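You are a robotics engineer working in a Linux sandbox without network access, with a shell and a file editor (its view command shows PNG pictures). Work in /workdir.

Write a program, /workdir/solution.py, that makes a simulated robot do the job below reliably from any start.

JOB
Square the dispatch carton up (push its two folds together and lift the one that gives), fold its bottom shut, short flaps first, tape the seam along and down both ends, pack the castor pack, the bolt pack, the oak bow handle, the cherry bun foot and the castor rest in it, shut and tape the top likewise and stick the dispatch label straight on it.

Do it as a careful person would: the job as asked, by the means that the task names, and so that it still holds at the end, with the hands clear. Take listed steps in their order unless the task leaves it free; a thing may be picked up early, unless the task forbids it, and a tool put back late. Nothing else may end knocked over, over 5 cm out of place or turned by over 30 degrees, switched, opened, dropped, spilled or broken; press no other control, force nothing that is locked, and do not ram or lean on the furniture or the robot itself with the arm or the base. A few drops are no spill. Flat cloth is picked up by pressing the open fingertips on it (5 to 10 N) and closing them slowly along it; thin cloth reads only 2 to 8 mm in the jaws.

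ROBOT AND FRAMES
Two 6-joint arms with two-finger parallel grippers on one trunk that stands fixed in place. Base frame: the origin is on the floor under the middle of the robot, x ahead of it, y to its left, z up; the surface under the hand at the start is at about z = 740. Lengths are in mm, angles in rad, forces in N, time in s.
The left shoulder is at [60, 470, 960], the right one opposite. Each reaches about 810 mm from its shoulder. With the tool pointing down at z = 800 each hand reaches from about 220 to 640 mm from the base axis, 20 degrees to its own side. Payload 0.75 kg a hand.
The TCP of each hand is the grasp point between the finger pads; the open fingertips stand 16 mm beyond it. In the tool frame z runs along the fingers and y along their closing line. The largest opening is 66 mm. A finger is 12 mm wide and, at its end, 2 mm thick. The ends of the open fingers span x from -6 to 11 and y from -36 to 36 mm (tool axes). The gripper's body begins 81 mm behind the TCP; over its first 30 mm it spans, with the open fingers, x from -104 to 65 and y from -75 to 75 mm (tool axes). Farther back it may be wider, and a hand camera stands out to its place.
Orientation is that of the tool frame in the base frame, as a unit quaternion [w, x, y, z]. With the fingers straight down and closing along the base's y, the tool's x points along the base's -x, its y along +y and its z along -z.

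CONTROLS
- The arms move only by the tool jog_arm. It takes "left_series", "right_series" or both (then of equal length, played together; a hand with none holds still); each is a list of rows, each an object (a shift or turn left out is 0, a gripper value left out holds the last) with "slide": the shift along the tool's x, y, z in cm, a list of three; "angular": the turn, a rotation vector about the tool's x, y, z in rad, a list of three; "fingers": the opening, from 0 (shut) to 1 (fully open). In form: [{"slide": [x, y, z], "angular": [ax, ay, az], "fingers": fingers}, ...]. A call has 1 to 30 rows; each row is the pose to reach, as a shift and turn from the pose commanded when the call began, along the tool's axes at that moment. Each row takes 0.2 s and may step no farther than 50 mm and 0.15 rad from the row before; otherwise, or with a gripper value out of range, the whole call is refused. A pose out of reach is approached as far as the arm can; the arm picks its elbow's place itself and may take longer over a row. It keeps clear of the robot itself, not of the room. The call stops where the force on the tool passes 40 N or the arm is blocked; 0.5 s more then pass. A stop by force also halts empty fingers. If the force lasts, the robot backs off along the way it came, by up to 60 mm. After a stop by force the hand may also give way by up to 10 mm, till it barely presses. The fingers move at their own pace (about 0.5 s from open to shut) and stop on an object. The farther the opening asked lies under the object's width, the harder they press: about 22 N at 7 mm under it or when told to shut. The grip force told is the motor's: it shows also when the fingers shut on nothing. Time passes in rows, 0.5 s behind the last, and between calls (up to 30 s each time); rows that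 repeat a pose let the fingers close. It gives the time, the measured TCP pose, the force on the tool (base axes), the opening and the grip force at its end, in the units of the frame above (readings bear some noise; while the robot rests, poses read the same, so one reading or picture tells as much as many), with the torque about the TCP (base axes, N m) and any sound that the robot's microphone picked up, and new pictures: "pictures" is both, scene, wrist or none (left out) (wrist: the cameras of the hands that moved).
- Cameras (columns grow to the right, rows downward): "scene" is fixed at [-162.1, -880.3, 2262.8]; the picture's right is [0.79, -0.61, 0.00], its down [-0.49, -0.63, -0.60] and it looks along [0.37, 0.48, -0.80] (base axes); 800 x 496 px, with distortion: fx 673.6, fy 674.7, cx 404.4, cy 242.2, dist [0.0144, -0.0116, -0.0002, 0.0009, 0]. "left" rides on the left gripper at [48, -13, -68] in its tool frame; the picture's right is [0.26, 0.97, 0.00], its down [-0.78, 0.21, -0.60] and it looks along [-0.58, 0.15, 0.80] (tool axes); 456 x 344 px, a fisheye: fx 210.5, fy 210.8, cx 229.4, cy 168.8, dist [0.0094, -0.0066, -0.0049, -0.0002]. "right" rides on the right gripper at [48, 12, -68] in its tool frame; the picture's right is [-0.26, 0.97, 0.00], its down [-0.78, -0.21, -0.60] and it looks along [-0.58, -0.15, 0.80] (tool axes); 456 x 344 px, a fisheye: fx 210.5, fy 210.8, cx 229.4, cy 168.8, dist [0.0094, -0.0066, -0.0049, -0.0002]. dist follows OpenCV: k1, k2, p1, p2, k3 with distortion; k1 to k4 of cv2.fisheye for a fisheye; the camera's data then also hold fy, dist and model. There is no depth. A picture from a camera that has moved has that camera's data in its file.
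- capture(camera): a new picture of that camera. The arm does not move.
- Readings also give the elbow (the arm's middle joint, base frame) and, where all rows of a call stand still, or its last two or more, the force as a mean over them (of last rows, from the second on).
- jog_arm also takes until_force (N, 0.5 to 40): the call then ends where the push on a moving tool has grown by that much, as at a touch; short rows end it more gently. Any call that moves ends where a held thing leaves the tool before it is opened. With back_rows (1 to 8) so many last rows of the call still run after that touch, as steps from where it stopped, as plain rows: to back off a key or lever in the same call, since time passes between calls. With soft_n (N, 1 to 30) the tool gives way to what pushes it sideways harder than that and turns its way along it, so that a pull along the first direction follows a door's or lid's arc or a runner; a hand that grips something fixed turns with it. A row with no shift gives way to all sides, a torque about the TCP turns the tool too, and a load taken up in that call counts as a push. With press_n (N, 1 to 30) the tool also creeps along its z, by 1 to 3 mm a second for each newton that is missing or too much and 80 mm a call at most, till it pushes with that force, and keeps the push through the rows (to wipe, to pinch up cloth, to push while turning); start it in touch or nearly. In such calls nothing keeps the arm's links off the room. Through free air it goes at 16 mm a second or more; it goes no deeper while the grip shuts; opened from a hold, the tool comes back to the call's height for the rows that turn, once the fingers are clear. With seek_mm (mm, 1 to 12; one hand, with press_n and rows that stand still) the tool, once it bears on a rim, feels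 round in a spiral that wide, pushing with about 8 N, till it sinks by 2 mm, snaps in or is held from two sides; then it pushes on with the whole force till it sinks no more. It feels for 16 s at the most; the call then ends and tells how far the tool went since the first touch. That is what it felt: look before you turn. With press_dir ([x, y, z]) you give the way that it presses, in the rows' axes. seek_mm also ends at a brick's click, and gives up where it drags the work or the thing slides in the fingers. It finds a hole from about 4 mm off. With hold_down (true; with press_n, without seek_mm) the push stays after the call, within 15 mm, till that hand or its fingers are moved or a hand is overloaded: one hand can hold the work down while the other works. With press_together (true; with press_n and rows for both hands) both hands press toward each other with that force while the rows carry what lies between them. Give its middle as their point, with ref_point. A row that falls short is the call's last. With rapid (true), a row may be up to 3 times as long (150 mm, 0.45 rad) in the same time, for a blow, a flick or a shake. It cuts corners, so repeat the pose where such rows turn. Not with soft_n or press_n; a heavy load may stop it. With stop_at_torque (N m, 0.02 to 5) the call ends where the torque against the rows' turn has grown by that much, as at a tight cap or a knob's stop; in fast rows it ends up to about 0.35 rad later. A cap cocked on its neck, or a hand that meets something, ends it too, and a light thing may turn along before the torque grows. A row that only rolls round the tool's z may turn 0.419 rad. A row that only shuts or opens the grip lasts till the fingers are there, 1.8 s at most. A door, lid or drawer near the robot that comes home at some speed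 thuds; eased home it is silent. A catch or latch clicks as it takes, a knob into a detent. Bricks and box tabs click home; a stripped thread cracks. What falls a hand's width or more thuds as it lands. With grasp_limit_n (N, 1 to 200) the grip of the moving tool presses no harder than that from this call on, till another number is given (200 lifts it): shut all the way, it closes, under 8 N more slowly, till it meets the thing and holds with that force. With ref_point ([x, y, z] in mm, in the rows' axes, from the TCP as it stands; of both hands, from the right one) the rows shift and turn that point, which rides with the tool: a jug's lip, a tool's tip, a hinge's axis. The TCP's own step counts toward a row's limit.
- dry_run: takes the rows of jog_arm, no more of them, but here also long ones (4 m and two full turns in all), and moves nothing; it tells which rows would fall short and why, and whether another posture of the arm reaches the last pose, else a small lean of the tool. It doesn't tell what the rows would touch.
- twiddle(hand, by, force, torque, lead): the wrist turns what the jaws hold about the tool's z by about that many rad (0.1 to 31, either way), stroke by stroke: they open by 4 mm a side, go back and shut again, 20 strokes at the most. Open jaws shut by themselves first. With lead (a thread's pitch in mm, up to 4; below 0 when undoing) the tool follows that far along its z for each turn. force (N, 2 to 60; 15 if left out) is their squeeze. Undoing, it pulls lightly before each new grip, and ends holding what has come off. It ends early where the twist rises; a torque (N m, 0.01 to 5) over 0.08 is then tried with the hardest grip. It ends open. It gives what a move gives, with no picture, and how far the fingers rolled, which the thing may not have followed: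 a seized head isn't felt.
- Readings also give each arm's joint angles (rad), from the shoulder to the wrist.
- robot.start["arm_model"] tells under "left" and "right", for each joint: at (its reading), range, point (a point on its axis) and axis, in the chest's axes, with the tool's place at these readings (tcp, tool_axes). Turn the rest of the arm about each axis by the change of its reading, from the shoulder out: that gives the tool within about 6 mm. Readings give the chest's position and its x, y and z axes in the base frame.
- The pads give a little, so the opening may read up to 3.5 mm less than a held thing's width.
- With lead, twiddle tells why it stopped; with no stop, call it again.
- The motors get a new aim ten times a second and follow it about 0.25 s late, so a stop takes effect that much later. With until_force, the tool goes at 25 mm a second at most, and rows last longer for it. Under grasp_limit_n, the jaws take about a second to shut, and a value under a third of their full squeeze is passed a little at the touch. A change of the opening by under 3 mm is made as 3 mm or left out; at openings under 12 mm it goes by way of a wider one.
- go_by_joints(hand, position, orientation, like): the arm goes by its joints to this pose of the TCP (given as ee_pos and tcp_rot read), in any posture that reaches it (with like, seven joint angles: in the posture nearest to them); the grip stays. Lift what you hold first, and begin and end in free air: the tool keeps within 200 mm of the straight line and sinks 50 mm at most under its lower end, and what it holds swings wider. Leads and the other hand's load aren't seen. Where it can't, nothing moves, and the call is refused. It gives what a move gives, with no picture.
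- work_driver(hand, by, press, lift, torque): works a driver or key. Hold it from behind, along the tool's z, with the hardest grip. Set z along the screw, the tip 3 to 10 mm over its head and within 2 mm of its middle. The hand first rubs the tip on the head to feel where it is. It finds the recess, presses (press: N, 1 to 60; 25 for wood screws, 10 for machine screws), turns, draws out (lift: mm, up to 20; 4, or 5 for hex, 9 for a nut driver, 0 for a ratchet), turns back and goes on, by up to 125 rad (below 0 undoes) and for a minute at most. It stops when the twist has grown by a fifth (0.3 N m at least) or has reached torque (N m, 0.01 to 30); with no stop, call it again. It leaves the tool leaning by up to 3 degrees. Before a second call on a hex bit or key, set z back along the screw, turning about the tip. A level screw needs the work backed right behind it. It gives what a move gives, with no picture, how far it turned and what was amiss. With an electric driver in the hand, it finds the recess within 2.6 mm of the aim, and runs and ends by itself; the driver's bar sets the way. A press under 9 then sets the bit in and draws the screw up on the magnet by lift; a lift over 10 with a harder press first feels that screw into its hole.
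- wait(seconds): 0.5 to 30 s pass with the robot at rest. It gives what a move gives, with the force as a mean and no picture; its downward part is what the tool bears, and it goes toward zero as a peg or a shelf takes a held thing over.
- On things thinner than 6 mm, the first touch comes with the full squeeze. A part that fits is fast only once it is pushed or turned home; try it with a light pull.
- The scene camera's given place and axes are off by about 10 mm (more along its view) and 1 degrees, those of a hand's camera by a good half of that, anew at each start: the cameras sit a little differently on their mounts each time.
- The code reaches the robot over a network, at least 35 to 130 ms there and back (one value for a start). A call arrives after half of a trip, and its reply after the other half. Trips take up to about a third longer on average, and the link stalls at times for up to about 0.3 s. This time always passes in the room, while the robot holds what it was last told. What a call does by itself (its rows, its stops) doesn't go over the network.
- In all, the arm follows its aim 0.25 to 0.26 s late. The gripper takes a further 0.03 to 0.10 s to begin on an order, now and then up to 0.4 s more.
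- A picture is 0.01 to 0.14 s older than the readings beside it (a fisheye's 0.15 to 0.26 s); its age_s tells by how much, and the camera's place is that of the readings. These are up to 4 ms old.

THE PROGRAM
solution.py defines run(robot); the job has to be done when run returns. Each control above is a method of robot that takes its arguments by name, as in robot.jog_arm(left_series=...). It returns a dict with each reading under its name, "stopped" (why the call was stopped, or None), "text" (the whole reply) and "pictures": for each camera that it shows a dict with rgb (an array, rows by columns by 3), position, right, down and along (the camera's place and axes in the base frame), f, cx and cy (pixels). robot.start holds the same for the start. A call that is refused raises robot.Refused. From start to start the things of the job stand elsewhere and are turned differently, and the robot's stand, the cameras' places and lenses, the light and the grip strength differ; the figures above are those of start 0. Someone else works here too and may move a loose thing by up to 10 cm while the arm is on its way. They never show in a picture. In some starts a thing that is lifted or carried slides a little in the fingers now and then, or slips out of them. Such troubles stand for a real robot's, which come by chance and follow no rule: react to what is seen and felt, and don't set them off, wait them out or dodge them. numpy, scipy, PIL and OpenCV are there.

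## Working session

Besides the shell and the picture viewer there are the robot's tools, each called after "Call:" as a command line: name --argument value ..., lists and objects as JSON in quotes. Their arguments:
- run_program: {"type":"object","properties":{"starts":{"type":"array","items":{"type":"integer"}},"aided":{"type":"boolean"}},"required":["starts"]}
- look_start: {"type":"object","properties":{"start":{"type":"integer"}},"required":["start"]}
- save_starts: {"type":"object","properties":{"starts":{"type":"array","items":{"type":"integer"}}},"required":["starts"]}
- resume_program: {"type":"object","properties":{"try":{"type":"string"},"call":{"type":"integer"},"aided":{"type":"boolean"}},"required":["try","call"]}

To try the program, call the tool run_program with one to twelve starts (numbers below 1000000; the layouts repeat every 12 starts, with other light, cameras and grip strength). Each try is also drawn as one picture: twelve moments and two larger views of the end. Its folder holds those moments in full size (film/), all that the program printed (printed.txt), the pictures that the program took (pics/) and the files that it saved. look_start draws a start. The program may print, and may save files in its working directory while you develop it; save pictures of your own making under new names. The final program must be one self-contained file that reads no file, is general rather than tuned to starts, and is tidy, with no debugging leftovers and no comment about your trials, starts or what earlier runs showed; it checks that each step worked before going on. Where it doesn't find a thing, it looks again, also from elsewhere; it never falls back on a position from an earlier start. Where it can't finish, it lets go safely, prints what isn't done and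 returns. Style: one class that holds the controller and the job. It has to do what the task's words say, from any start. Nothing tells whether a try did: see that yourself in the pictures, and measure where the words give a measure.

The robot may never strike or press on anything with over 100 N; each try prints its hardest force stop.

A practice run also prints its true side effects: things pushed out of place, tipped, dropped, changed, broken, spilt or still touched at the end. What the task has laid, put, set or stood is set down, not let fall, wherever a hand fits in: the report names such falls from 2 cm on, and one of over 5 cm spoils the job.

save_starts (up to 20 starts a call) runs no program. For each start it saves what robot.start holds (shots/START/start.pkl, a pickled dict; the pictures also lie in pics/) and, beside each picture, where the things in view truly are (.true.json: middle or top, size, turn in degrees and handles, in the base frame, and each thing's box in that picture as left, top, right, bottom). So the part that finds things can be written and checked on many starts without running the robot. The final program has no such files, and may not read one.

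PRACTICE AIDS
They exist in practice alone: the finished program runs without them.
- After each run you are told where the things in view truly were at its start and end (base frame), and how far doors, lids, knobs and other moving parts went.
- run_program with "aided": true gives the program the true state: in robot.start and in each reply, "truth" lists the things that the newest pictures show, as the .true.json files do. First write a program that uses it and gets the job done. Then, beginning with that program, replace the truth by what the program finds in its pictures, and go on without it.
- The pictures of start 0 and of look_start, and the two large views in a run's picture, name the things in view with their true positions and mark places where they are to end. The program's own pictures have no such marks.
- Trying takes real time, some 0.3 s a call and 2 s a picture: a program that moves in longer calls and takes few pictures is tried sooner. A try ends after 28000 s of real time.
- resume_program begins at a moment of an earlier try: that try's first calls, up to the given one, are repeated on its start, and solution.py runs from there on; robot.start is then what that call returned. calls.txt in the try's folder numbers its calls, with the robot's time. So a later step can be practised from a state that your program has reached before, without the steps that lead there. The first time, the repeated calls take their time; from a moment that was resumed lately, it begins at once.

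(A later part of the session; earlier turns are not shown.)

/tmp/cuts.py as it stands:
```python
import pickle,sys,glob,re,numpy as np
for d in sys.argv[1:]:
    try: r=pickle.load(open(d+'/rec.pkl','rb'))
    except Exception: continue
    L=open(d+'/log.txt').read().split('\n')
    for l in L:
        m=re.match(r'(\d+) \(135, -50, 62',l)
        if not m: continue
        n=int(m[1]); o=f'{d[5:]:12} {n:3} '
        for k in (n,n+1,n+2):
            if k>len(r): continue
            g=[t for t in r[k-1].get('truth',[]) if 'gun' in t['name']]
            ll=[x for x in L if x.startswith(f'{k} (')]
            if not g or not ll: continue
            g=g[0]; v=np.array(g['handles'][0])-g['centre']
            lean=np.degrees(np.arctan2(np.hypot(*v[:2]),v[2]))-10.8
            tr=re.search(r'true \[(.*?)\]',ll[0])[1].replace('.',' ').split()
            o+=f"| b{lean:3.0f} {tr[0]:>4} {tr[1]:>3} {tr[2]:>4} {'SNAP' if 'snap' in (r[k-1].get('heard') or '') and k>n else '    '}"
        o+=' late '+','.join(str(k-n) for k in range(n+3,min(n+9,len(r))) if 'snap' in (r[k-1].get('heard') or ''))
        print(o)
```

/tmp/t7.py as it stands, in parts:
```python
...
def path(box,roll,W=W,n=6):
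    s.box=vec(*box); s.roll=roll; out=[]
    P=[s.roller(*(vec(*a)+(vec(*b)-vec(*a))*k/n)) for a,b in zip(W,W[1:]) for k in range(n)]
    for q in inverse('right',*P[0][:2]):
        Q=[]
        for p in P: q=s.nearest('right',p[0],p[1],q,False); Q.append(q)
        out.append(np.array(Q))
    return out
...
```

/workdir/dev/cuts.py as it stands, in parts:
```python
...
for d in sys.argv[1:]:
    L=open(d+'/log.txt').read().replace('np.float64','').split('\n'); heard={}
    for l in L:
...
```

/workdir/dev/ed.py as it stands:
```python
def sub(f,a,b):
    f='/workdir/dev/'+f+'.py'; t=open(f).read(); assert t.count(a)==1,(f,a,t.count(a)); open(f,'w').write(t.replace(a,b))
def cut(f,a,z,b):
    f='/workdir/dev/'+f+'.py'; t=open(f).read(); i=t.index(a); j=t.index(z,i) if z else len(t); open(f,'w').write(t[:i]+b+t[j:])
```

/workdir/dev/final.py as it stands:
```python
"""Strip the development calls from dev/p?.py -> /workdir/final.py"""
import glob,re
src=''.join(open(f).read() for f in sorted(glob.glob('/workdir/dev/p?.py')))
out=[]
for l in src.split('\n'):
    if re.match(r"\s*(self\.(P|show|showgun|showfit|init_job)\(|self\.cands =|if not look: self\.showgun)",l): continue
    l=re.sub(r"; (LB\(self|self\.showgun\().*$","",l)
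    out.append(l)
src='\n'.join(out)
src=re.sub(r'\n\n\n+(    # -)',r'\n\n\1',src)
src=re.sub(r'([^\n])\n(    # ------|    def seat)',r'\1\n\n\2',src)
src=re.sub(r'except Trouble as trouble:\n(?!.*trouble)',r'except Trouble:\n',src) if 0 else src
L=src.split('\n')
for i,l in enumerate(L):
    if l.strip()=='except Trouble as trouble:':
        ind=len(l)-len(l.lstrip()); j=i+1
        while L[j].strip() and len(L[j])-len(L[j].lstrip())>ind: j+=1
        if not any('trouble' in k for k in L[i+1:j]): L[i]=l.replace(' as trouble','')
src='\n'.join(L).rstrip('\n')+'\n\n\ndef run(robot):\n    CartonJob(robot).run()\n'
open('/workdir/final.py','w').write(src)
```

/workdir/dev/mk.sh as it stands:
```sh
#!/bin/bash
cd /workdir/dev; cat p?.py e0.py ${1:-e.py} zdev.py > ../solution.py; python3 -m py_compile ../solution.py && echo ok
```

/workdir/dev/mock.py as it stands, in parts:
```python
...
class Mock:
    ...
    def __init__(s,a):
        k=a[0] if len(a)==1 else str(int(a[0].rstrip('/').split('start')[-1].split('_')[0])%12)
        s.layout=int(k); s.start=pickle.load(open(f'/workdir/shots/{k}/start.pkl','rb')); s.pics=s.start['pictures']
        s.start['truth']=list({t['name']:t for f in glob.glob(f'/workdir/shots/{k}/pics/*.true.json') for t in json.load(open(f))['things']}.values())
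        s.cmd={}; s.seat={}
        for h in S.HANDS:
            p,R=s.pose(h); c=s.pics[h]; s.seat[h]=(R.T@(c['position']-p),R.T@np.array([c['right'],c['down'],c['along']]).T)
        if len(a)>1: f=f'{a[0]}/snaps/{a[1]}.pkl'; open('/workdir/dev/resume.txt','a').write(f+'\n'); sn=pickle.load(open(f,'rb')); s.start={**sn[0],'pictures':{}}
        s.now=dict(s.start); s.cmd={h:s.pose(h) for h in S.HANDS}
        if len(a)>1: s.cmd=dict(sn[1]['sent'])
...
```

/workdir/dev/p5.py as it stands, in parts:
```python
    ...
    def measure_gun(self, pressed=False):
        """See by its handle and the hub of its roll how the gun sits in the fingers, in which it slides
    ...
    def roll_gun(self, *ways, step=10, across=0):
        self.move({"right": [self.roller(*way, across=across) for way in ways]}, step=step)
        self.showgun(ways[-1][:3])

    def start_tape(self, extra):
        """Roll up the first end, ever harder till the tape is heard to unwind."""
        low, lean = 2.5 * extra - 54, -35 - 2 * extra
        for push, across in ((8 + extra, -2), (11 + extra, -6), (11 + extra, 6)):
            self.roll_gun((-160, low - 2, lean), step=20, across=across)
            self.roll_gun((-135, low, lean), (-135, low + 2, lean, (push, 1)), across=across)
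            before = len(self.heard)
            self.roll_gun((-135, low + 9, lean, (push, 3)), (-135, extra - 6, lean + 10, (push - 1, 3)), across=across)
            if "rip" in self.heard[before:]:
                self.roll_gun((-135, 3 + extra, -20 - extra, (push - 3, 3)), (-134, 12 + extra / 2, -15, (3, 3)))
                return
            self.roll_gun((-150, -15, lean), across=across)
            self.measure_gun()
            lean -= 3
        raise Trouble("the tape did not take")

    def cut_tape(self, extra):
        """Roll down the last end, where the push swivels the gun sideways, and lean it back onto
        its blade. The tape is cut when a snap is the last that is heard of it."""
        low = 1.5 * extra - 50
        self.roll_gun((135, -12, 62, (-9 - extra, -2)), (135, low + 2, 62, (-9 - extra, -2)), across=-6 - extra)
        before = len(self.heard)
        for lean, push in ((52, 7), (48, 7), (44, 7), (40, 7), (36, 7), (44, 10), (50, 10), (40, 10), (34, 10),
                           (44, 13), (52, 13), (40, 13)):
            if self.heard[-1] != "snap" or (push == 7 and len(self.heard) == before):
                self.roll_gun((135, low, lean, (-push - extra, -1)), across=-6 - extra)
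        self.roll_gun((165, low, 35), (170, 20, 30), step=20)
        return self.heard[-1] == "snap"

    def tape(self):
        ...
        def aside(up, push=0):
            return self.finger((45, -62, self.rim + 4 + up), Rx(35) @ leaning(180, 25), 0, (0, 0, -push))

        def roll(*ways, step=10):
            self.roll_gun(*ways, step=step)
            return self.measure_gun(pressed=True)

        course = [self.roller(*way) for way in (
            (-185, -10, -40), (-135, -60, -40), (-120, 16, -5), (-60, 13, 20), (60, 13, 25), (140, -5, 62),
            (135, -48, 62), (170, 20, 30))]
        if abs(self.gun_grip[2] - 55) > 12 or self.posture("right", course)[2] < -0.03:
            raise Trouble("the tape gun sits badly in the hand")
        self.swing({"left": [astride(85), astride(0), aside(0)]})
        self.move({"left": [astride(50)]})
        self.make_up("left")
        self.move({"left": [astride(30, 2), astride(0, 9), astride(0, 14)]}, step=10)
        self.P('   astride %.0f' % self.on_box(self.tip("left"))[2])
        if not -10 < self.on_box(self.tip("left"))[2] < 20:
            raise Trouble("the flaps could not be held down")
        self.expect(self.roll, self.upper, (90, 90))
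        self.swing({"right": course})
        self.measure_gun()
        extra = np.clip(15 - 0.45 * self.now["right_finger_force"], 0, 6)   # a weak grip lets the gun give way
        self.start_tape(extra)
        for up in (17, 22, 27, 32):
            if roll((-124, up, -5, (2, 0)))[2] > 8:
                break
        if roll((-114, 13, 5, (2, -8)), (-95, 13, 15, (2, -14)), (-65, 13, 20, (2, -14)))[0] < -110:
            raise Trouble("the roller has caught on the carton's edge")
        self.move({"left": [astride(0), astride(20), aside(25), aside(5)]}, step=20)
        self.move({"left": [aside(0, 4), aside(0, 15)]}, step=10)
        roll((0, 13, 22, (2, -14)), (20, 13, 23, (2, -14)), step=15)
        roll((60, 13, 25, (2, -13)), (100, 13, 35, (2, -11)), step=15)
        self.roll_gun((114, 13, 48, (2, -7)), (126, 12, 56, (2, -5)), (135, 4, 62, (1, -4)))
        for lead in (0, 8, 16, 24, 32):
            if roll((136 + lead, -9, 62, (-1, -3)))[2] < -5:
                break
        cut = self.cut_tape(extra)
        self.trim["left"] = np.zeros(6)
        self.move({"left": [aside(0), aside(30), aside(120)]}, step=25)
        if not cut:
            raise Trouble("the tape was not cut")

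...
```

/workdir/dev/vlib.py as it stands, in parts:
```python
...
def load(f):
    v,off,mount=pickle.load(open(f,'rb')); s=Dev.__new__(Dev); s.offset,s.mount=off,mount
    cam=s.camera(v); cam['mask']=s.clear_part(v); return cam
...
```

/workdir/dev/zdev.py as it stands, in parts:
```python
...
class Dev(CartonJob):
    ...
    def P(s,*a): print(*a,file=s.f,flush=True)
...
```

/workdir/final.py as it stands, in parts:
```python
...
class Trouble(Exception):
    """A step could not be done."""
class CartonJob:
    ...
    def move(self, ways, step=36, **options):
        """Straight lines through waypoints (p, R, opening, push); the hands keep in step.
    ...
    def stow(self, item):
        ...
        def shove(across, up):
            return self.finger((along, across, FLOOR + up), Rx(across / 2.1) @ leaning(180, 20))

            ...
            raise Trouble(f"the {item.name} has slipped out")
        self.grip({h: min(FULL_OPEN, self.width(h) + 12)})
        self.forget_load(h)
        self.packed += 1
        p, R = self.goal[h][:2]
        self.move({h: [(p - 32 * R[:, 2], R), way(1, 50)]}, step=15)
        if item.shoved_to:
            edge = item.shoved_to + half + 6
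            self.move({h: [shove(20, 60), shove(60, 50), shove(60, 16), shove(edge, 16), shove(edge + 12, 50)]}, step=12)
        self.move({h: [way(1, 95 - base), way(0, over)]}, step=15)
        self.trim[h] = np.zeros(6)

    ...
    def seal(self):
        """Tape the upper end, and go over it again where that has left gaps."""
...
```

```bash
cd /workdir && sed 's/model \[[^]]*\]//; s/  */ /g; s/np.float64//g' runs/100_start71/log.txt; ls runs/100_start71/pics | tail -4
```

```text
resumed 422 1.0
423 (-160, -42, -55) g53 tw-1.0 true [-152. -1. -36.] F [ 4.8 3.4 -2.4]
424 (-135, -40, -55) g53 tw-0.7 true [-134. 0. -43.] F [-7. -3.8 -4.9]
 >> 425 heard: rip
425 (-135, -40, -55) g53 tw-0.9 true [-134. -2. -41.] F [-9.6 -2.8 -5.6]
426 (-135, -40, -55) g54 tw0.7 true [-135. -1. -42.] F [-8.7 0.2 -4.8]
 >> 427 heard: snap, rip
427 (-135, -40, -55) g60 tw10.7 true [-136. 13. -66.] F [-12.1 -4.2 -4.8]
 in hand [ 0.6 6.8 58.6 9.2 -4.3] 0.99 [-137.5 8.7 -62. ]
428 measured g62 tw12.0 true [-135. 16. -69.] F [-12.1 -4.2 -4.8]
429 (-135, -30, -53.0) g64 tw14.2 true [-135. 24. -59.] F [-9.6 -4. -5.3]
430 (-135, -20, -51.0) g65 tw15.0 true [-135. 29. -50.] F [-9.3 -4.6 -5.7]
431 (-135, -10, -49.0) g66 tw15.1 true [-135. 30. -37.] F [-9.3 -4.1 -5. ]
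432 (-135, 0, -47.0) g66 tw15.3 true [-135. 31. -25.] F [-9. -2. -6.2]
433 (-135, 8, -45.4) g66 tw14.8 true [-134. 30. -14.] F [-7.7 -3.5 -5.9]
434 (-135, 16, -43.8) g67 tw15.4 true [-134. 31. -6.] F [-8.7 -4.3 -5.3]
435 (-160, 10, -45) g59 tw-0.3 true [-158. 16. 17.] F [ 3.7 4. -4.3]
 >> 437 heard: snap
437 (-200, 60, -20) g59 tw-0.7 true [-192. 18. 56.] F [-0.4 -0.6 -6.1]
real 21 s, sim 853 s
480_right.json
480_right.png
488_scene.json
488_scene.png
```

```bash
cd /workdir && cat > dev/e_x.py <<'E'
def exp(s):
  for lean,push,up0 in ((-55,5,3),(-55,3,3),(-50,5,3),(-55,7,3)):
    s.P('---',lean,push)
    low=-50
    s.roll_gun((-165, low, lean), step=20, across=-2)
    s.roll_gun((-135, low, lean), (-135, low, lean, (push, 1)), across=-2)
    for up in (-30,-6):
        s.roll_gun((-135, up, lean, (push, up0)), across=-2)
    s.roll_gun((-160, 0, lean), (-200, 40, -30), step=20)
    s.measure_gun()
E
sh dev/mk.sh e_x.py; python3 dev/mock.py runs/099_start71 422
```

```text
ok
real 0 s, sim 869 s
```

Call:
resume_program --try "099_start71" --call 422 --aided true

```text
start 71: the program ran to its end; ended at 870 s after 24 calls; force stops 0; side effects: spares carton back top is still touched; spares carton front top is still touched; spares gun is still touched; spares bolts was dropped, not set down; spares castors was dropped, not set down; picture: runs/101_start71/film.png
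truly, at the start (base frame, mm): castor pack middle [684.0, 342.0, 757.0], turned -152.0 degrees; dispatch carton inside top [430.0, 19.0, 828.0], turned -102.0 degrees; bolt pack middle [466.0, 283.0, 755.0], turned -44.0 degrees; oak bow handle middle [673.0, 146.0, 755.0], turned -48.0 degrees; cherry bun foot middle [538.0, 418.0, 759.0], turned 165.0 degrees; castor rest middle [366.0, 281.0, 749.0], turned -48.0 degrees; dispatch label middle [444.0, -547.0, 815.0], turned -63.0 degrees; dispatch carton back bottom flap middle [347.0, -138.0, 752.0], turned to 0.0 degrees (shut 90.0, open 0.0); dispatch carton right bottom flap middle [344.0, -173.0, 745.0], turned to -0.0 degrees (shut 90.0, open 0.0); dispatch carton back wall middle [439.0, -157.0, 752.0], turned to 178.0 degrees (shut 90.0, open 0.0); dispatch carton front bottom flap middle [382.0, 29.0, 742.0], turned to 0.0 degrees (shut 90.0, open 0.0); dispatch carton right wall middle [432.0, -191.0, 745.0], turned to 2.0 degrees (shut 90.0, open 0.0); dispatch carton left bottom flap middle [393.0, 62.0, 749.0], turned to 0.0 degrees (shut 90.0, open 0.0); dispatch carton left wall middle [481.0, 44.0, 749.0], turned to 2.0 degrees (shut 90.0, open 0.0); dispatch carton back top flap middle [531.0, -176.0, 752.0], turned to 0.0 degrees (shut 90.0, open 0.0); dispatch carton right top flap middle [520.0, -210.0, 745.0], turned to -0.0 degrees (shut 90.0, open 0.0)
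truly, at the end (base frame, mm): dispatch carton middle [486.0, -24.0, 792.0], turned -44.0 degrees; dispatch label middle [444.0, -547.0, 815.0], turned -63.0 degrees; dispatch carton left top flap middle [368.0, -32.0, 839.0], turned to 90.0 degrees (shut 90.0, open 0.0); dispatch carton back top flap middle [394.0, -116.0, 843.0], turned to 90.3 degrees (shut 90.0, open 0.0); dispatch carton front top flap middle [456.0, -55.0, 843.0], turned to 90.3 degrees (shut 90.0, open 0.0); red tape gun middle [648.0, -300.0, 972.0], turned 131.0 degrees; dispatch carton left wall middle [337.0, -1.0, 792.0], turned to 90.9 degrees (shut 90.0, open 0.0); dispatch carton back wall middle [364.0, -147.0, 792.0], turned to 89.1 degrees (shut 90.0, open 0.0); dispatch carton right top flap middle [482.0, -140.0, 839.0], turned to 90.1 degrees (shut 90.0, open 0.0); dispatch carton right wall middle [513.0, -170.0, 792.0], turned to 90.9 degrees (shut 90.0, open 0.0); leaflet middle [878.0, -77.0, 873.0], turned -90.0 degrees; label feeder middle [467.0, -536.0, 777.0], turned -63.0 degrees
truly, parts that move: dispatch carton back bottom flap turns from 90 (shut) to 0 (open) degrees: 0 at the start, 0 to 0 on the way, 0 at the end; dispatch carton right bottom flap turns from 90 (shut) to 0 (open) degrees: -0 at the start, -0 to -0 on the way, -0 at the end; dispatch carton back wall turns from 90 (shut) to 0 (open) degrees: 178 at the start, 89 to 178 on the way, 89.1 at the end; dispatch carton front bottom flap turns from 90 (shut) to 0 (open) degrees: 0 at the start, 0 to 0 on the way, 0 at the end; dispatch carton right wall turns from 90 (shut) to 0 (open) degrees: 2 at the start, 2 to 91 on the way, 90.9 at the end; dispatch carton left bottom flap turns from 90 (shut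) to 0 (open) degrees: 0 at the start, 0 to 0 on the way, 0 at the end; dispatch carton left wall turns from 90 (shut) to 0 (open) degrees: 2 at the start, 2 to 91 on the way, 90.9 at the end; dispatch carton back top flap turns from 90 (shut) to 0 (open) degrees: 0 at the start, 0 to 90.3 on the way, 90.3 at the end
```

```bash
cd /workdir && grep -v measured runs/101_start71/log.txt | sed 's/model \[[^]]*\]//; s/  */ /g; s/np.float64//g'
```

```text
resumed 422 1.1
--- -55 5
423 (-165, -50, -55) g53 tw-1.3 true [-158. -3. -42.] F [ 4.1 3.3 -3.1]
 >> 424 heard: rip
424 (-135, -50, -55) g53 tw0.7 true [-134. -1. -52.] F [-10.8 -3. -5.8]
 >> 425 heard: snap, rip
425 (-135, -30, -55) g53 tw4.4 true [-135. -1. -41.] F [-7.3 -0.8 -6.3]
 >> 426 heard: rip
426 (-135, -6, -55) g53 tw4.8 true [-134. -1. -17.] F [-5.5 -0.4 -7.6]
427 (-200, 40, -30) g50 tw-0.2 true [-191. -10. 37.] F [-5.7 -4.4 -3. ]
 in hand [ 4. 9.4 50.7 1.5 0. ] 0.97 [-200.8 -8.4 33.4]
--- -55 3
429 (-165, -50, -55) g49 tw-0.2 true [-157. -3. -39.] F [ 5.1 3.8 -2.4]
 >> 430 heard: rip
430 (-135, -50, -55) g50 tw0.3 true [-135. -2. -49.] F [-9.7 -3.4 -7.6]
 >> 431 heard: rip
431 (-135, -30, -55) g50 tw2.8 true [-134. -3. -33.] F [-7.2 -1.6 -6.2]
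 >> 432 heard: rip
432 (-135, -6, -55) g50 tw3.2 true [-134. -5. -3.] F [-7.3 -1.5 -5.9]
433 (-200, 40, -30) g48 tw0.1 true [-189. -8. 40.] F [-4.4 -3.8 -3.8]
 in hand [ 5.1 9.7 48.5 1.3 0.7] 0.99 [-197.9 -10.4 38.4]
--- -50 5
435 (-165, -50, -50) g48 tw0.0 true [-157. -1. -41.] F [ 3.5 3.9 -3.4]
 >> 436 heard: snap, rip, snap, rip, snap, rip
436 (-135, -50, -50) g48 tw1.0 true [-134. -2. -50.] F [-10.4 -3.9 -6.1]
437 (-135, -30, -50) g49 tw6.1 true [-135. -3. -41.] F [-5.4 0.5 -6.6]
 >> 438 heard: rip
438 (-135, -6, -50) g49 tw6.4 true [-135. -2. -16.] F [-5.1 -0.4 -6.9]
439 (-200, 40, -30) g46 tw-0.2 true [-189. -7. 38.] F [-0.8 0.6 -5.5]
 in hand [ 7.5 10.2 46. 1.2 1.2] 0.99 [-197.5 -9.3 35.7]
--- -55 7
441 (-165, -50, -55) g46 tw-0.0 true [-156. 1. -42.] F [ 3.1 2.8 -3.5]
 >> 442 heard: rip, snap, rip
442 (-135, -50, -55) g46 tw1.7 true [-134. 0. -52.] F [-11.2 -2.2 -5. ]
 >> 443 heard: snap, rip, snap, rip, snap, rip
443 (-135, -30, -55) g47 tw7.3 true [-135. 1. -46.] F [-7.5 -0.8 -5.9]
 >> 444 heard: rip
444 (-135, -6, -55) g48 tw8.5 true [-136. 3. -22.] F [-6.8 -0.9 -7. ]
445 (-200, 40, -30) g43 tw-0.0 true [-192. -7. 35.] F [-1.8 -2.8 -4. ]
 in hand [10.7 11.1 43.7 0.7 0.1] 1.00 [-198.9 -5.6 34.4]
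real 43 s, sim 870 s
```

```bash
cd /workdir; python3 - <<'E'
import sys; sys.path.insert(0,'/workdir/dev')
from ed import *
cut('p5','    def start_tape(self, extra):','    def cut_tape(self, extra):','''    def start_tape(self):
        """Roll up the first end, ever harder till the tape is heard to unwind. The gun points at
        the wall, so that the push does not rock it in the fingers."""
        for push, across in ((5, -2), (8, -6), (10, 4)):
            self.roll_gun((-165, -52, -53), step=20, across=across)
            self.roll_gun((-135, -51, -53), (-135, -50, -53, (push, 1)), across=across)
            before = len(self.heard)
            self.roll_gun((-135, -43, -53, (push, 3)), (-135, -2, -53, (push, 3)), across=across)
            if "rip" in self.heard[before:]:
                self.roll_gun((-135, 7, -40, (push - 2, 3)), (-134, 14, -20, (2, 3)))
                return
            self.roll_gun((-155, -15, -45), across=across)
            self.measure_gun()
        raise Trouble("the tape did not take")

''')
sub('p5','(-185, -10, -40), (-135, -60, -40), (-120, 16, -5)','(-185, -10, -40), (-135, -52, -53), (-120, 16, -5)')
sub('p5','''        extra = np.clip(15 - 0.45 * self.now["right_finger_force"], 0, 6)   # a weak grip lets the gun give way
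        self.start_tape(extra)
''','''        self.start_tape()
''')
sub('p5','cut = self.cut_tape(extra)','cut = self.cut_tape()')
sub('p5','def cut_tape(self, extra):','def cut_tape(self):')
sub('p5','''        low = 1.5 * extra - 50
''','''        extra = np.clip(15 - 0.45 * self.now["right_finger_force"], 0, 6)   # a weak grip lets the gun give way
        low = 1.5 * extra - 50
''')
open('/workdir/dev/e_x.py','w').write('def exp(s):\n    s.seal()\n')
E
sh dev/mk.sh && dev/mall 0 3 7 && sh dev/mk.sh e_x.py; python3 dev/mock.py runs/097_start71 405
```

```text
ok
0 real 15 s, sim 679 s
3 real 15 s, sim 666 s
7 real 15 s, sim 668 s
ok
real 1 s, sim 896 s
```

Call:
resume_program --try "097_start71" --call 405 --aided true

```text
start 71: the program ran to its end; ended at 900 s after 54 calls; force stops 0; side effects: spares bolts was dropped, not set down; spares castors was dropped, not set down; picture: runs/102_start71/film.png
truly, at the start (base frame, mm): castor pack middle [684.0, 342.0, 757.0], turned -152.0 degrees; dispatch carton inside top [430.0, 19.0, 828.0], turned -102.0 degrees; bolt pack middle [466.0, 283.0, 755.0], turned -44.0 degrees; oak bow handle middle [673.0, 146.0, 755.0], turned -48.0 degrees; cherry bun foot middle [538.0, 418.0, 759.0], turned 165.0 degrees; castor rest middle [366.0, 281.0, 749.0], turned -48.0 degrees; dispatch label middle [444.0, -547.0, 815.0], turned -63.0 degrees; dispatch carton back bottom flap middle [347.0, -138.0, 752.0], turned to 0.0 degrees (shut 90.0, open 0.0); dispatch carton right bottom flap middle [344.0, -173.0, 745.0], turned to -0.0 degrees (shut 90.0, open 0.0); dispatch carton back wall middle [439.0, -157.0, 752.0], turned to 178.0 degrees (shut 90.0, open 0.0); dispatch carton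 front bottom flap middle [382.0, 29.0, 742.0], turned to 0.0 degrees (shut 90.0, open 0.0); dispatch carton right wall middle [432.0, -191.0, 745.0], turned to 2.0 degrees (shut 90.0, open 0.0); dispatch carton left bottom flap middle [393.0, 62.0, 749.0], turned to 0.0 degrees (shut 90.0, open 0.0); dispatch carton left wall middle [481.0, 44.0, 749.0], turned to 2.0 degrees (shut 90.0, open 0.0); dispatch carton back top flap middle [531.0, -176.0, 752.0], turned to 0.0 degrees (shut 90.0, open 0.0); dispatch carton right top flap middle [520.0, -210.0, 745.0], turned to -0.0 degrees (shut 90.0, open 0.0)
truly, at the end (base frame, mm): dispatch carton middle [487.0, -25.0, 792.0], turned -44.0 degrees; dispatch label middle [444.0, -547.0, 815.0], turned -63.0 degrees; dispatch carton right top flap middle [482.0, -140.0, 839.0], turned to 90.0 degrees (shut 90.0, open 0.0); dispatch carton right wall middle [513.0, -171.0, 792.0], turned to 91.0 degrees (shut 90.0, open 0.0); dispatch carton left top flap middle [368.0, -32.0, 839.0], turned to 90.0 degrees (shut 90.0, open 0.0); dispatch carton back top flap middle [394.0, -117.0, 843.0], turned to 90.2 degrees (shut 90.0, open 0.0); dispatch carton front top flap middle [457.0, -56.0, 843.0], turned to 90.3 degrees (shut 90.0, open 0.0); red tape gun middle [561.0, -334.0, 769.0], turned -9.0 degrees; dispatch carton left wall middle [337.0, -2.0, 792.0], turned to 91.0 degrees (shut 90.0, open 0.0); dispatch carton back wall middle [364.0, -148.0, 792.0], turned to 89.0 degrees (shut 90.0, open 0.0); label feeder middle [467.0, -536.0, 777.0], turned -63.0 degrees; leaflet middle [878.0, -77.0, 873.0], turned -90.0 degrees
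truly, parts that move: dispatch carton back bottom flap turns from 90 (shut) to 0 (open) degrees: 0 at the start, 0 to 0 on the way, 0 at the end; dispatch carton right bottom flap turns from 90 (shut) to 0 (open) degrees: -0 at the start, -0 to 89.8 on the way, 89.7 at the end; dispatch carton back wall turns from 90 (shut) to 0 (open) degrees: 178 at the start, 89 to 178 on the way, 89 at the end; dispatch carton front bottom flap turns from 90 (shut) to 0 (open) degrees: 0 at the start, 0 to 0 on the way, 0 at the end; dispatch carton right wall turns from 90 (shut) to 0 (open) degrees: 2 at the start, 2 to 91 on the way, 91 at the end; dispatch carton left bottom flap turns from 90 (shut) to 0 (open) degrees: 0 at the start, 0 to 0 on the way, 0 at the end; dispatch carton left wall turns from 90 (shut) to 0 (open) degrees: 2 at the start, 2 to 91 on the way, 91 at the end; dispatch carton back top flap turns from 90 (shut) to 0 (open) degrees: 0 at the start, 0 to 90.3 on the way, 90.2 at the end
```

```bash
cd /workdir && python3 dev/cuts.py runs/102_start71; grep -v -E "measured|find|near|fit|view" runs/102_start71/log.txt | sed 's/model \[[^]]*\]//; s/  */ /g; s/np.float64//g' | head -20
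```

```text
102_start71  | start tw0 [-134, -2, -51] r up sr | down g63 tw-15 [141, 11, -71] rsr : s off - glow 27 23 30
resumed 405 0.5
 in hand [-2.7 9.9 54.2 -0.2 0. ] 0.90 [-311.9 115.5 15.6]
 astride 4
 in hand [ 0.3 9.3 52.6 0.2 0. ] 0.97 [-185.9 -6.7 -7.7]
423 (-165, -52, -53) g53 tw-1.2 true [-156. -2. -45.] F [ 3.7 3.9 -3.6]
 >> 424 heard: rip
424 (-135, -50, -53) g53 tw0.1 true [-134. -2. -51.] F [-9.9 -2.9 -5.6]
 >> 425 heard: snap, rip
425 (-135, -2, -53) g53 tw6.0 true [-134. -3. -13.] F [-4.8 -0.8 -6.7]
 >> 426 heard: rip
426 (-134, 14, -20) g51 tw-1.0 true [-108. -12. 18.] F [-2.5 -4.5 -4.5]
427 (-124, 17, -5) g51 tw-0.4 true [-103. -8. 13.] F [-2.2 -3.3 -4.7]
 in hand [ 4.2 9.1 51.2 1. 0.6] 1.00 [-112.8 -7.8 11.8]
 >> 429 heard: rip, rip
429 (-65, 13, 20) g52 tw-0.0 true [-52. 1. 11.] F [-1. -0.4 8.5]
 in hand [ 4.4 6.7 52.8 2. 0.1] 0.97 [-64. 3.5 12.2]
 >> 433 heard: rip, rip
433 (20, 13, 23) g53 tw3.3 true [24. 2. 11.] F [-2.2 3.2 6.2]
 in hand [ 4. 6. 53.6 5.3 0.1] 1.00 [11.6 3.9 12.5]
 >> 435 heard: rip, rip
```

```bash
cd /workdir && python3 - <<'E'
import pickle,glob,numpy as np,cv2
fs=sorted(glob.glob('runs/102_start71/views/*.pkl'))[-3:]
ims=[cv2.resize(pickle.load(open(f,'rb'))[0]['rgb'][20:260,70:390],None,fx=1.4,fy=1.4,interpolation=cv2.INTER_CUBIC) for f in fs]
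cv2.imwrite('/tmp/v.png',np.hstack(ims)[...,::-1])
E
```

```text
(no output)
```

View /tmp/v.png

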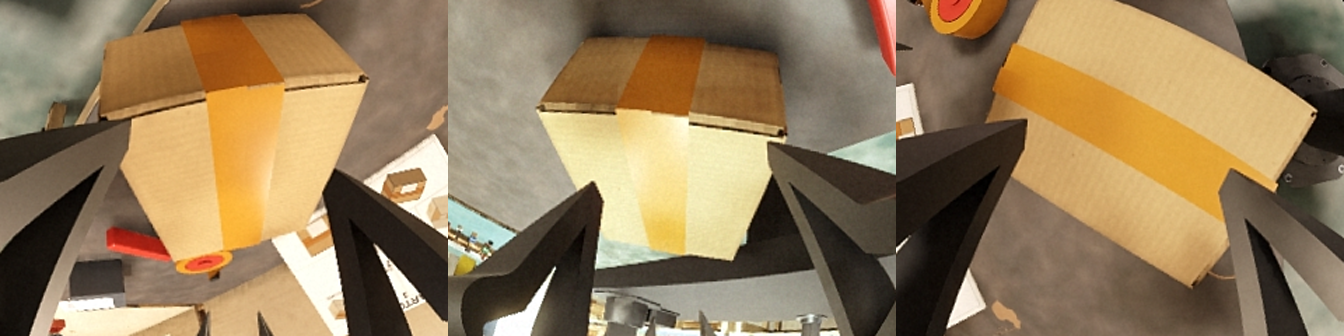

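```bash
cd /workdir && python3 dev/final.py && awk 'length>120' final.py; python3 - <<'E'
import sys; sys.path.insert(0,'/workdir/dev')
from ed import *
sub('p6','''            self.move({h: [shove(20, 60), shove(60, 50), shove(60, 16), shove(edge, 16), shove(edge + 12, 50)]}, step=12)''',
'''            self.move({h: [shove(*at) for at in ((20, 60), (60, 50), (60, 16), (edge, 16), (edge + 12, 50))]}, step=12)''')
E
python3 dev/final.py && awk 'length>120' final.py; cp final.py solution.py; python3 -m py_compile solution.py && mkdir -p keep && cp final.py keep/final_v1.py
```

```text
            self.move({h: [shove(20, 60), shove(60, 50), shove(60, 16), shove(edge, 16), shove(edge + 12, 50)]}, step=12)
```

Call:
run_program --starts '[72,73,74,75,76,77,78,79,80,81,82,83]'

```text
start 72: the program ran to its end; ended at 783 s after 399 calls; force stops 0; side effects: none; picture: runs/103_start72/film.png
truly, at the start (base frame, mm): castor pack middle [459.0, 400.0, 757.0], turned 156.0 degrees; dispatch carton inside top [429.0, 69.0, 828.0], turned -105.0 degrees; bolt pack middle [565.0, 266.0, 755.0], turned -123.0 degrees; oak bow handle middle [423.0, 285.0, 755.0], turned 104.0 degrees; cherry bun foot middle [670.0, 282.0, 759.0], turned -176.0 degrees; castor rest middle [324.0, 363.0, 749.0], turned -139.0 degrees; dispatch label middle [462.0, -498.0, 815.0], turned -86.0 degrees; dispatch carton back bottom flap middle [336.0, -82.0, 752.0], turned to 0.0 degrees (shut 90.0, open 0.0); dispatch carton right bottom flap middle [331.0, -116.0, 745.0], turned to -0.0 degrees (shut 90.0, open 0.0); dispatch carton back wall middle [427.0, -107.0, 752.0], turned to 178.0 degrees (shut 90.0, open 0.0); dispatch carton front bottom flap middle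 [382.0, 82.0, 742.0], turned to 0.0 degrees (shut 90.0, open 0.0); dispatch carton right wall middle [417.0, -141.0, 745.0], turned to 2.0 degrees (shut 90.0, open 0.0); dispatch carton left bottom flap middle [395.0, 115.0, 749.0], turned to 0.0 degrees (shut 90.0, open 0.0); dispatch carton left wall middle [481.0, 91.0, 749.0], turned to 2.0 degrees (shut 90.0, open 0.0); dispatch carton back top flap middle [517.0, -132.0, 752.0], turned to 0.0 degrees (shut 90.0, open 0.0); dispatch carton right top flap middle [504.0, -165.0, 745.0], turned to -0.0 degrees (shut 90.0, open 0.0)
truly, at the end (base frame, mm): dispatch carton middle [476.0, -34.0, 792.0], turned -45.0 degrees; dispatch label middle [382.0, -122.0, 845.0], turned 45.0 degrees; dispatch carton left top flap middle [358.0, -40.0, 839.0], turned to 90.0 degrees (shut 90.0, open 0.0); dispatch carton back top flap middle [383.0, -125.0, 843.0], turned to 90.2 degrees (shut 90.0, open 0.0); dispatch carton front top flap middle [446.0, -65.0, 843.0], turned to 90.2 degrees (shut 90.0, open 0.0); dispatch carton right top flap middle [471.0, -150.0, 839.0], turned to 90.0 degrees (shut 90.0, open 0.0); dispatch carton back wall middle [353.0, -156.0, 792.0], turned to 89.5 degrees (shut 90.0, open 0.0); dispatch carton right wall middle [501.0, -181.0, 792.0], turned to 90.5 degrees (shut 90.0, open 0.0); red tape gun middle [539.0, -317.0, 769.0], turned -1.0 degrees; label feeder middle [488.0, -496.0, 777.0], turned -86.0 degrees
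truly, parts that move: dispatch carton back bottom flap turns from 90 (shut) to 0 (open) degrees: 0 at the start, 0 to 90.3 on the way, 90 at the end; dispatch carton right bottom flap turns from 90 (shut) to 0 (open) degrees: -0 at the start, -0 to 147.3 on the way, 89.7 at the end; dispatch carton back wall turns from 90 (shut) to 0 (open) degrees: 178 at the start, 45 to 178 on the way, 89.5 at the end; dispatch carton front bottom flap turns from 90 (shut) to 0 (open) degrees: 0 at the start, -0.3 to 90.3 on the way, 90.1 at the end; dispatch carton right wall turns from 90 (shut) to 0 (open) degrees: 2 at the start, 2 to 135 on the way, 90.5 at the end; dispatch carton left bottom flap turns from 90 (shut) to 0 (open) degrees: 0 at the start, 0 to 147.5 on the way, 89.7 at the end; dispatch carton left wall turns from 90 (shut) to 0 (open) degrees: 2 at the start, 2 to 135 on the way, 90.5 at the end; dispatch carton back top flap turns from 90 (shut) to 0 (open) degrees: 0 at the start, -1.5 to 90.3 on the way, 90.2 at the end
The carton is packed, taped and labelled.

start 73: the program ran to its end; ended at 773 s after 397 calls; force stops 0; side effects: none; picture: runs/103_start73/film.png
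truly, at the start (base frame, mm): dispatch carton middle [424.0, 24.0, 742.0], turned -74.0 degrees; castor pack middle [605.0, 327.0, 757.0], turned 137.0 degrees; dispatch carton inside top [381.0, 11.0, 828.0], turned -74.0 degrees; bolt pack middle [493.0, 248.0, 755.0], turned 21.0 degrees; oak bow handle middle [442.0, 413.0, 755.0], turned 50.0 degrees; cherry bun foot middle [310.0, 375.0, 759.0], turned -11.0 degrees; castor rest middle [387.0, 275.0, 749.0], turned 28.0 degrees; dispatch label middle [418.0, -533.0, 815.0], turned -76.0 degrees; dispatch carton left bottom flap middle [328.0, 32.0, 749.0], turned to 0.0 degrees (shut 90.0, open 0.0); dispatch carton front bottom flap middle [334.0, -3.0, 742.0], turned to 0.0 degrees (shut 90.0, open 0.0); dispatch carton left wall middle [414.0, 58.0, 749.0], turned to 2.0 degrees (shut 90.0, open 0.0); dispatch carton back bottom flap middle [382.0, -166.0, 752.0], turned to 0.0 degrees (shut 90.0, open 0.0); dispatch carton right bottom flap middle [396.0, -198.0, 745.0], turned to -0.0 degrees (shut 90.0, open 0.0); dispatch carton back wall middle [472.0, -139.0, 752.0], turned to 178.0 degrees (shut 90.0, open 0.0); dispatch carton left top flap middle [500.0, 83.0, 749.0], turned to 0.0 degrees (shut 90.0, open 0.0); dispatch carton front top flap middle [514.0, 50.0, 742.0], turned to 0.0 degrees (shut 90.0, open 0.0)
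truly, at the end (base frame, mm): dispatch label middle [387.0, -109.0, 845.0], turned 45.0 degrees; dispatch carton back top flap middle [386.0, -105.0, 843.0], turned to 90.2 degrees (shut 90.0, open 0.0); dispatch carton left top flap middle [361.0, -17.0, 839.0], turned to 89.9 degrees (shut 90.0, open 0.0); dispatch carton front top flap middle [445.0, -41.0, 843.0], turned to 90.2 degrees (shut 90.0, open 0.0); dispatch carton right top flap middle [471.0, -129.0, 839.0], turned to 89.9 degrees (shut 90.0, open 0.0); dispatch carton back wall middle [356.0, -136.0, 792.0], turned to 91.4 degrees (shut 90.0, open 0.0); dispatch carton left wall middle [330.0, 13.0, 792.0], turned to 88.6 degrees (shut 90.0, open 0.0); dispatch carton right wall middle [502.0, -159.0, 792.0], turned to 88.6 degrees (shut 90.0, open 0.0); red tape gun middle [481.0, -342.0, 769.0], turned -1.0 degrees; label feeder middle [444.0, -527.0, 777.0], turned -76.0 degrees
truly, parts that move: dispatch carton left bottom flap turns from 90 (shut) to 0 (open) degrees: 0 at the start, 0 to 148 on the way, 89.7 at the end; dispatch carton front bottom flap turns from 90 (shut) to 0 (open) degrees: 0 at the start, -0.1 to 90.3 on the way, 90 at the end; dispatch carton left wall turns from 90 (shut) to 0 (open) degrees: 2 at the start, 2 to 135 on the way, 88.6 at the end; dispatch carton back bottom flap turns from 90 (shut) to 0 (open) degrees: 0 at the start, 0 to 90.3 on the way, 90 at the end; dispatch carton right bottom flap turns from 90 (shut) to 0 (open) degrees: -0 at the start, -0.1 to 147.6 on the way, 89.7 at the end; dispatch carton back wall turns from 90 (shut) to 0 (open) degrees: 178 at the start, 45 to 178 on the way, 91.4 at the end; dispatch carton left top flap turns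 from 90 (shut) to 0 (open) degrees: 0 at the start, 0 to 147.1 on the way, 89.9 at the end; dispatch carton front top flap turns from 90 (shut) to 0 (open) degrees: 0 at the start, 0 to 90.3 on the way, 90.2 at the end
The carton is packed, taped and labelled.

start 74: the program ran to its end; ended at 735 s after 384 calls; force stops 0; side effects: none; picture: runs/103_start74/film.png
truly, at the start (base frame, mm): dispatch carton middle [503.0, 18.0, 742.0], turned -106.0 degrees; castor pack middle [547.0, 270.0, 757.0], turned 10.0 degrees; dispatch carton inside top [460.0, 31.0, 828.0], turned -106.0 degrees; bolt pack middle [555.0, 386.0, 755.0], turned 56.0 degrees; oak bow handle middle [428.0, 295.0, 755.0], turned -97.0 degrees; cherry bun foot middle [360.0, 216.0, 759.0], turned -51.0 degrees; castor rest middle [354.0, 338.0, 749.0], turned 138.0 degrees; dispatch label middle [678.0, -512.0, 815.0], turned -82.0 degrees; dispatch carton left bottom flap middle [426.0, 77.0, 749.0], turned to 0.0 degrees (shut 90.0, open 0.0); dispatch carton front bottom flap middle [413.0, 45.0, 742.0], turned to 0.0 degrees (shut 90.0, open 0.0); dispatch carton back bottom flap middle [365.0, -118.0, 752.0], turned to 0.0 degrees (shut 90.0, open 0.0); dispatch carton left wall middle [513.0, 52.0, 749.0], turned to 2.0 degrees (shut 90.0, open 0.0); dispatch carton back wall middle [455.0, -145.0, 752.0], turned to 178.0 degrees (shut 90.0, open 0.0); dispatch carton left top flap middle [599.0, 26.0, 749.0], turned to 0.0 degrees (shut 90.0, open 0.0); dispatch carton front top flap middle [593.0, -8.0, 742.0], turned to 0.0 degrees (shut 90.0, open 0.0); dispatch carton back top flap middle [545.0, -171.0, 752.0], turned to 0.0 degrees (shut 90.0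, open 0.0)
truly, at the end (base frame, mm): dispatch carton middle [476.0, -22.0, 792.0], turned -43.0 degrees; dispatch label middle [388.0, -121.0, 845.0], turned 47.0 degrees; dispatch carton back top flap middle [390.0, -120.0, 843.0], turned to 90.2 degrees (shut 90.0, open 0.0); dispatch carton left top flap middle [361.0, -33.0, 839.0], turned to 90.0 degrees (shut 90.0, open 0.0); dispatch carton front top flap middle [446.0, -54.0, 843.0], turned to 90.2 degrees (shut 90.0, open 0.0); dispatch carton right top flap middle [475.0, -141.0, 839.0], turned to 90.0 degrees (shut 90.0, open 0.0); dispatch carton back wall middle [360.0, -152.0, 792.0], turned to 91.2 degrees (shut 90.0, open 0.0); dispatch carton left wall middle [328.0, -4.0, 792.0], turned to 88.8 degrees (shut 90.0, open 0.0); dispatch carton right wall middle [507.0, -169.0, 792.0], turned to 88.8 degrees (shut 90.0, open 0.0); red tape gun middle [559.0, -340.0, 769.0], turned -7.0 degrees
truly, parts that move: dispatch carton left bottom flap turns from 90 (shut) to 0 (open) degrees: 0 at the start, 0 to 147.2 on the way, 89.7 at the end; dispatch carton front bottom flap turns from 90 (shut) to 0 (open) degrees: 0 at the start, -0.4 to 90.3 on the way, 90 at the end; dispatch carton back bottom flap turns from 90 (shut) to 0 (open) degrees: 0 at the start, 0 to 90.3 on the way, 90 at the end; dispatch carton left wall turns from 90 (shut) to 0 (open) degrees: 2 at the start, 2 to 135 on the way, 88.8 at the end; dispatch carton back wall turns from 90 (shut) to 0 (open) degrees: 178 at the start, 45 to 178 on the way, 91.2 at the end; dispatch carton left top flap turns from 90 (shut) to 0 (open) degrees: 0 at the start, 0 to 147.1 on the way, 90 at the end; dispatch carton front top flap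 turns from 90 (shut) to 0 (open) degrees: 0 at the start, 0 to 90.3 on the way, 90.2 at the end; dispatch carton back top flap turns from 90 (shut) to 0 (open) degrees: 0 at the start, -1.5 to 90.3 on the way, 90.2 at the end
The carton is packed, taped and labelled.

start 75: the program ran to its end; ended at 751 s after 390 calls; force stops 0; side effects: none; picture: runs/103_start75/film.png
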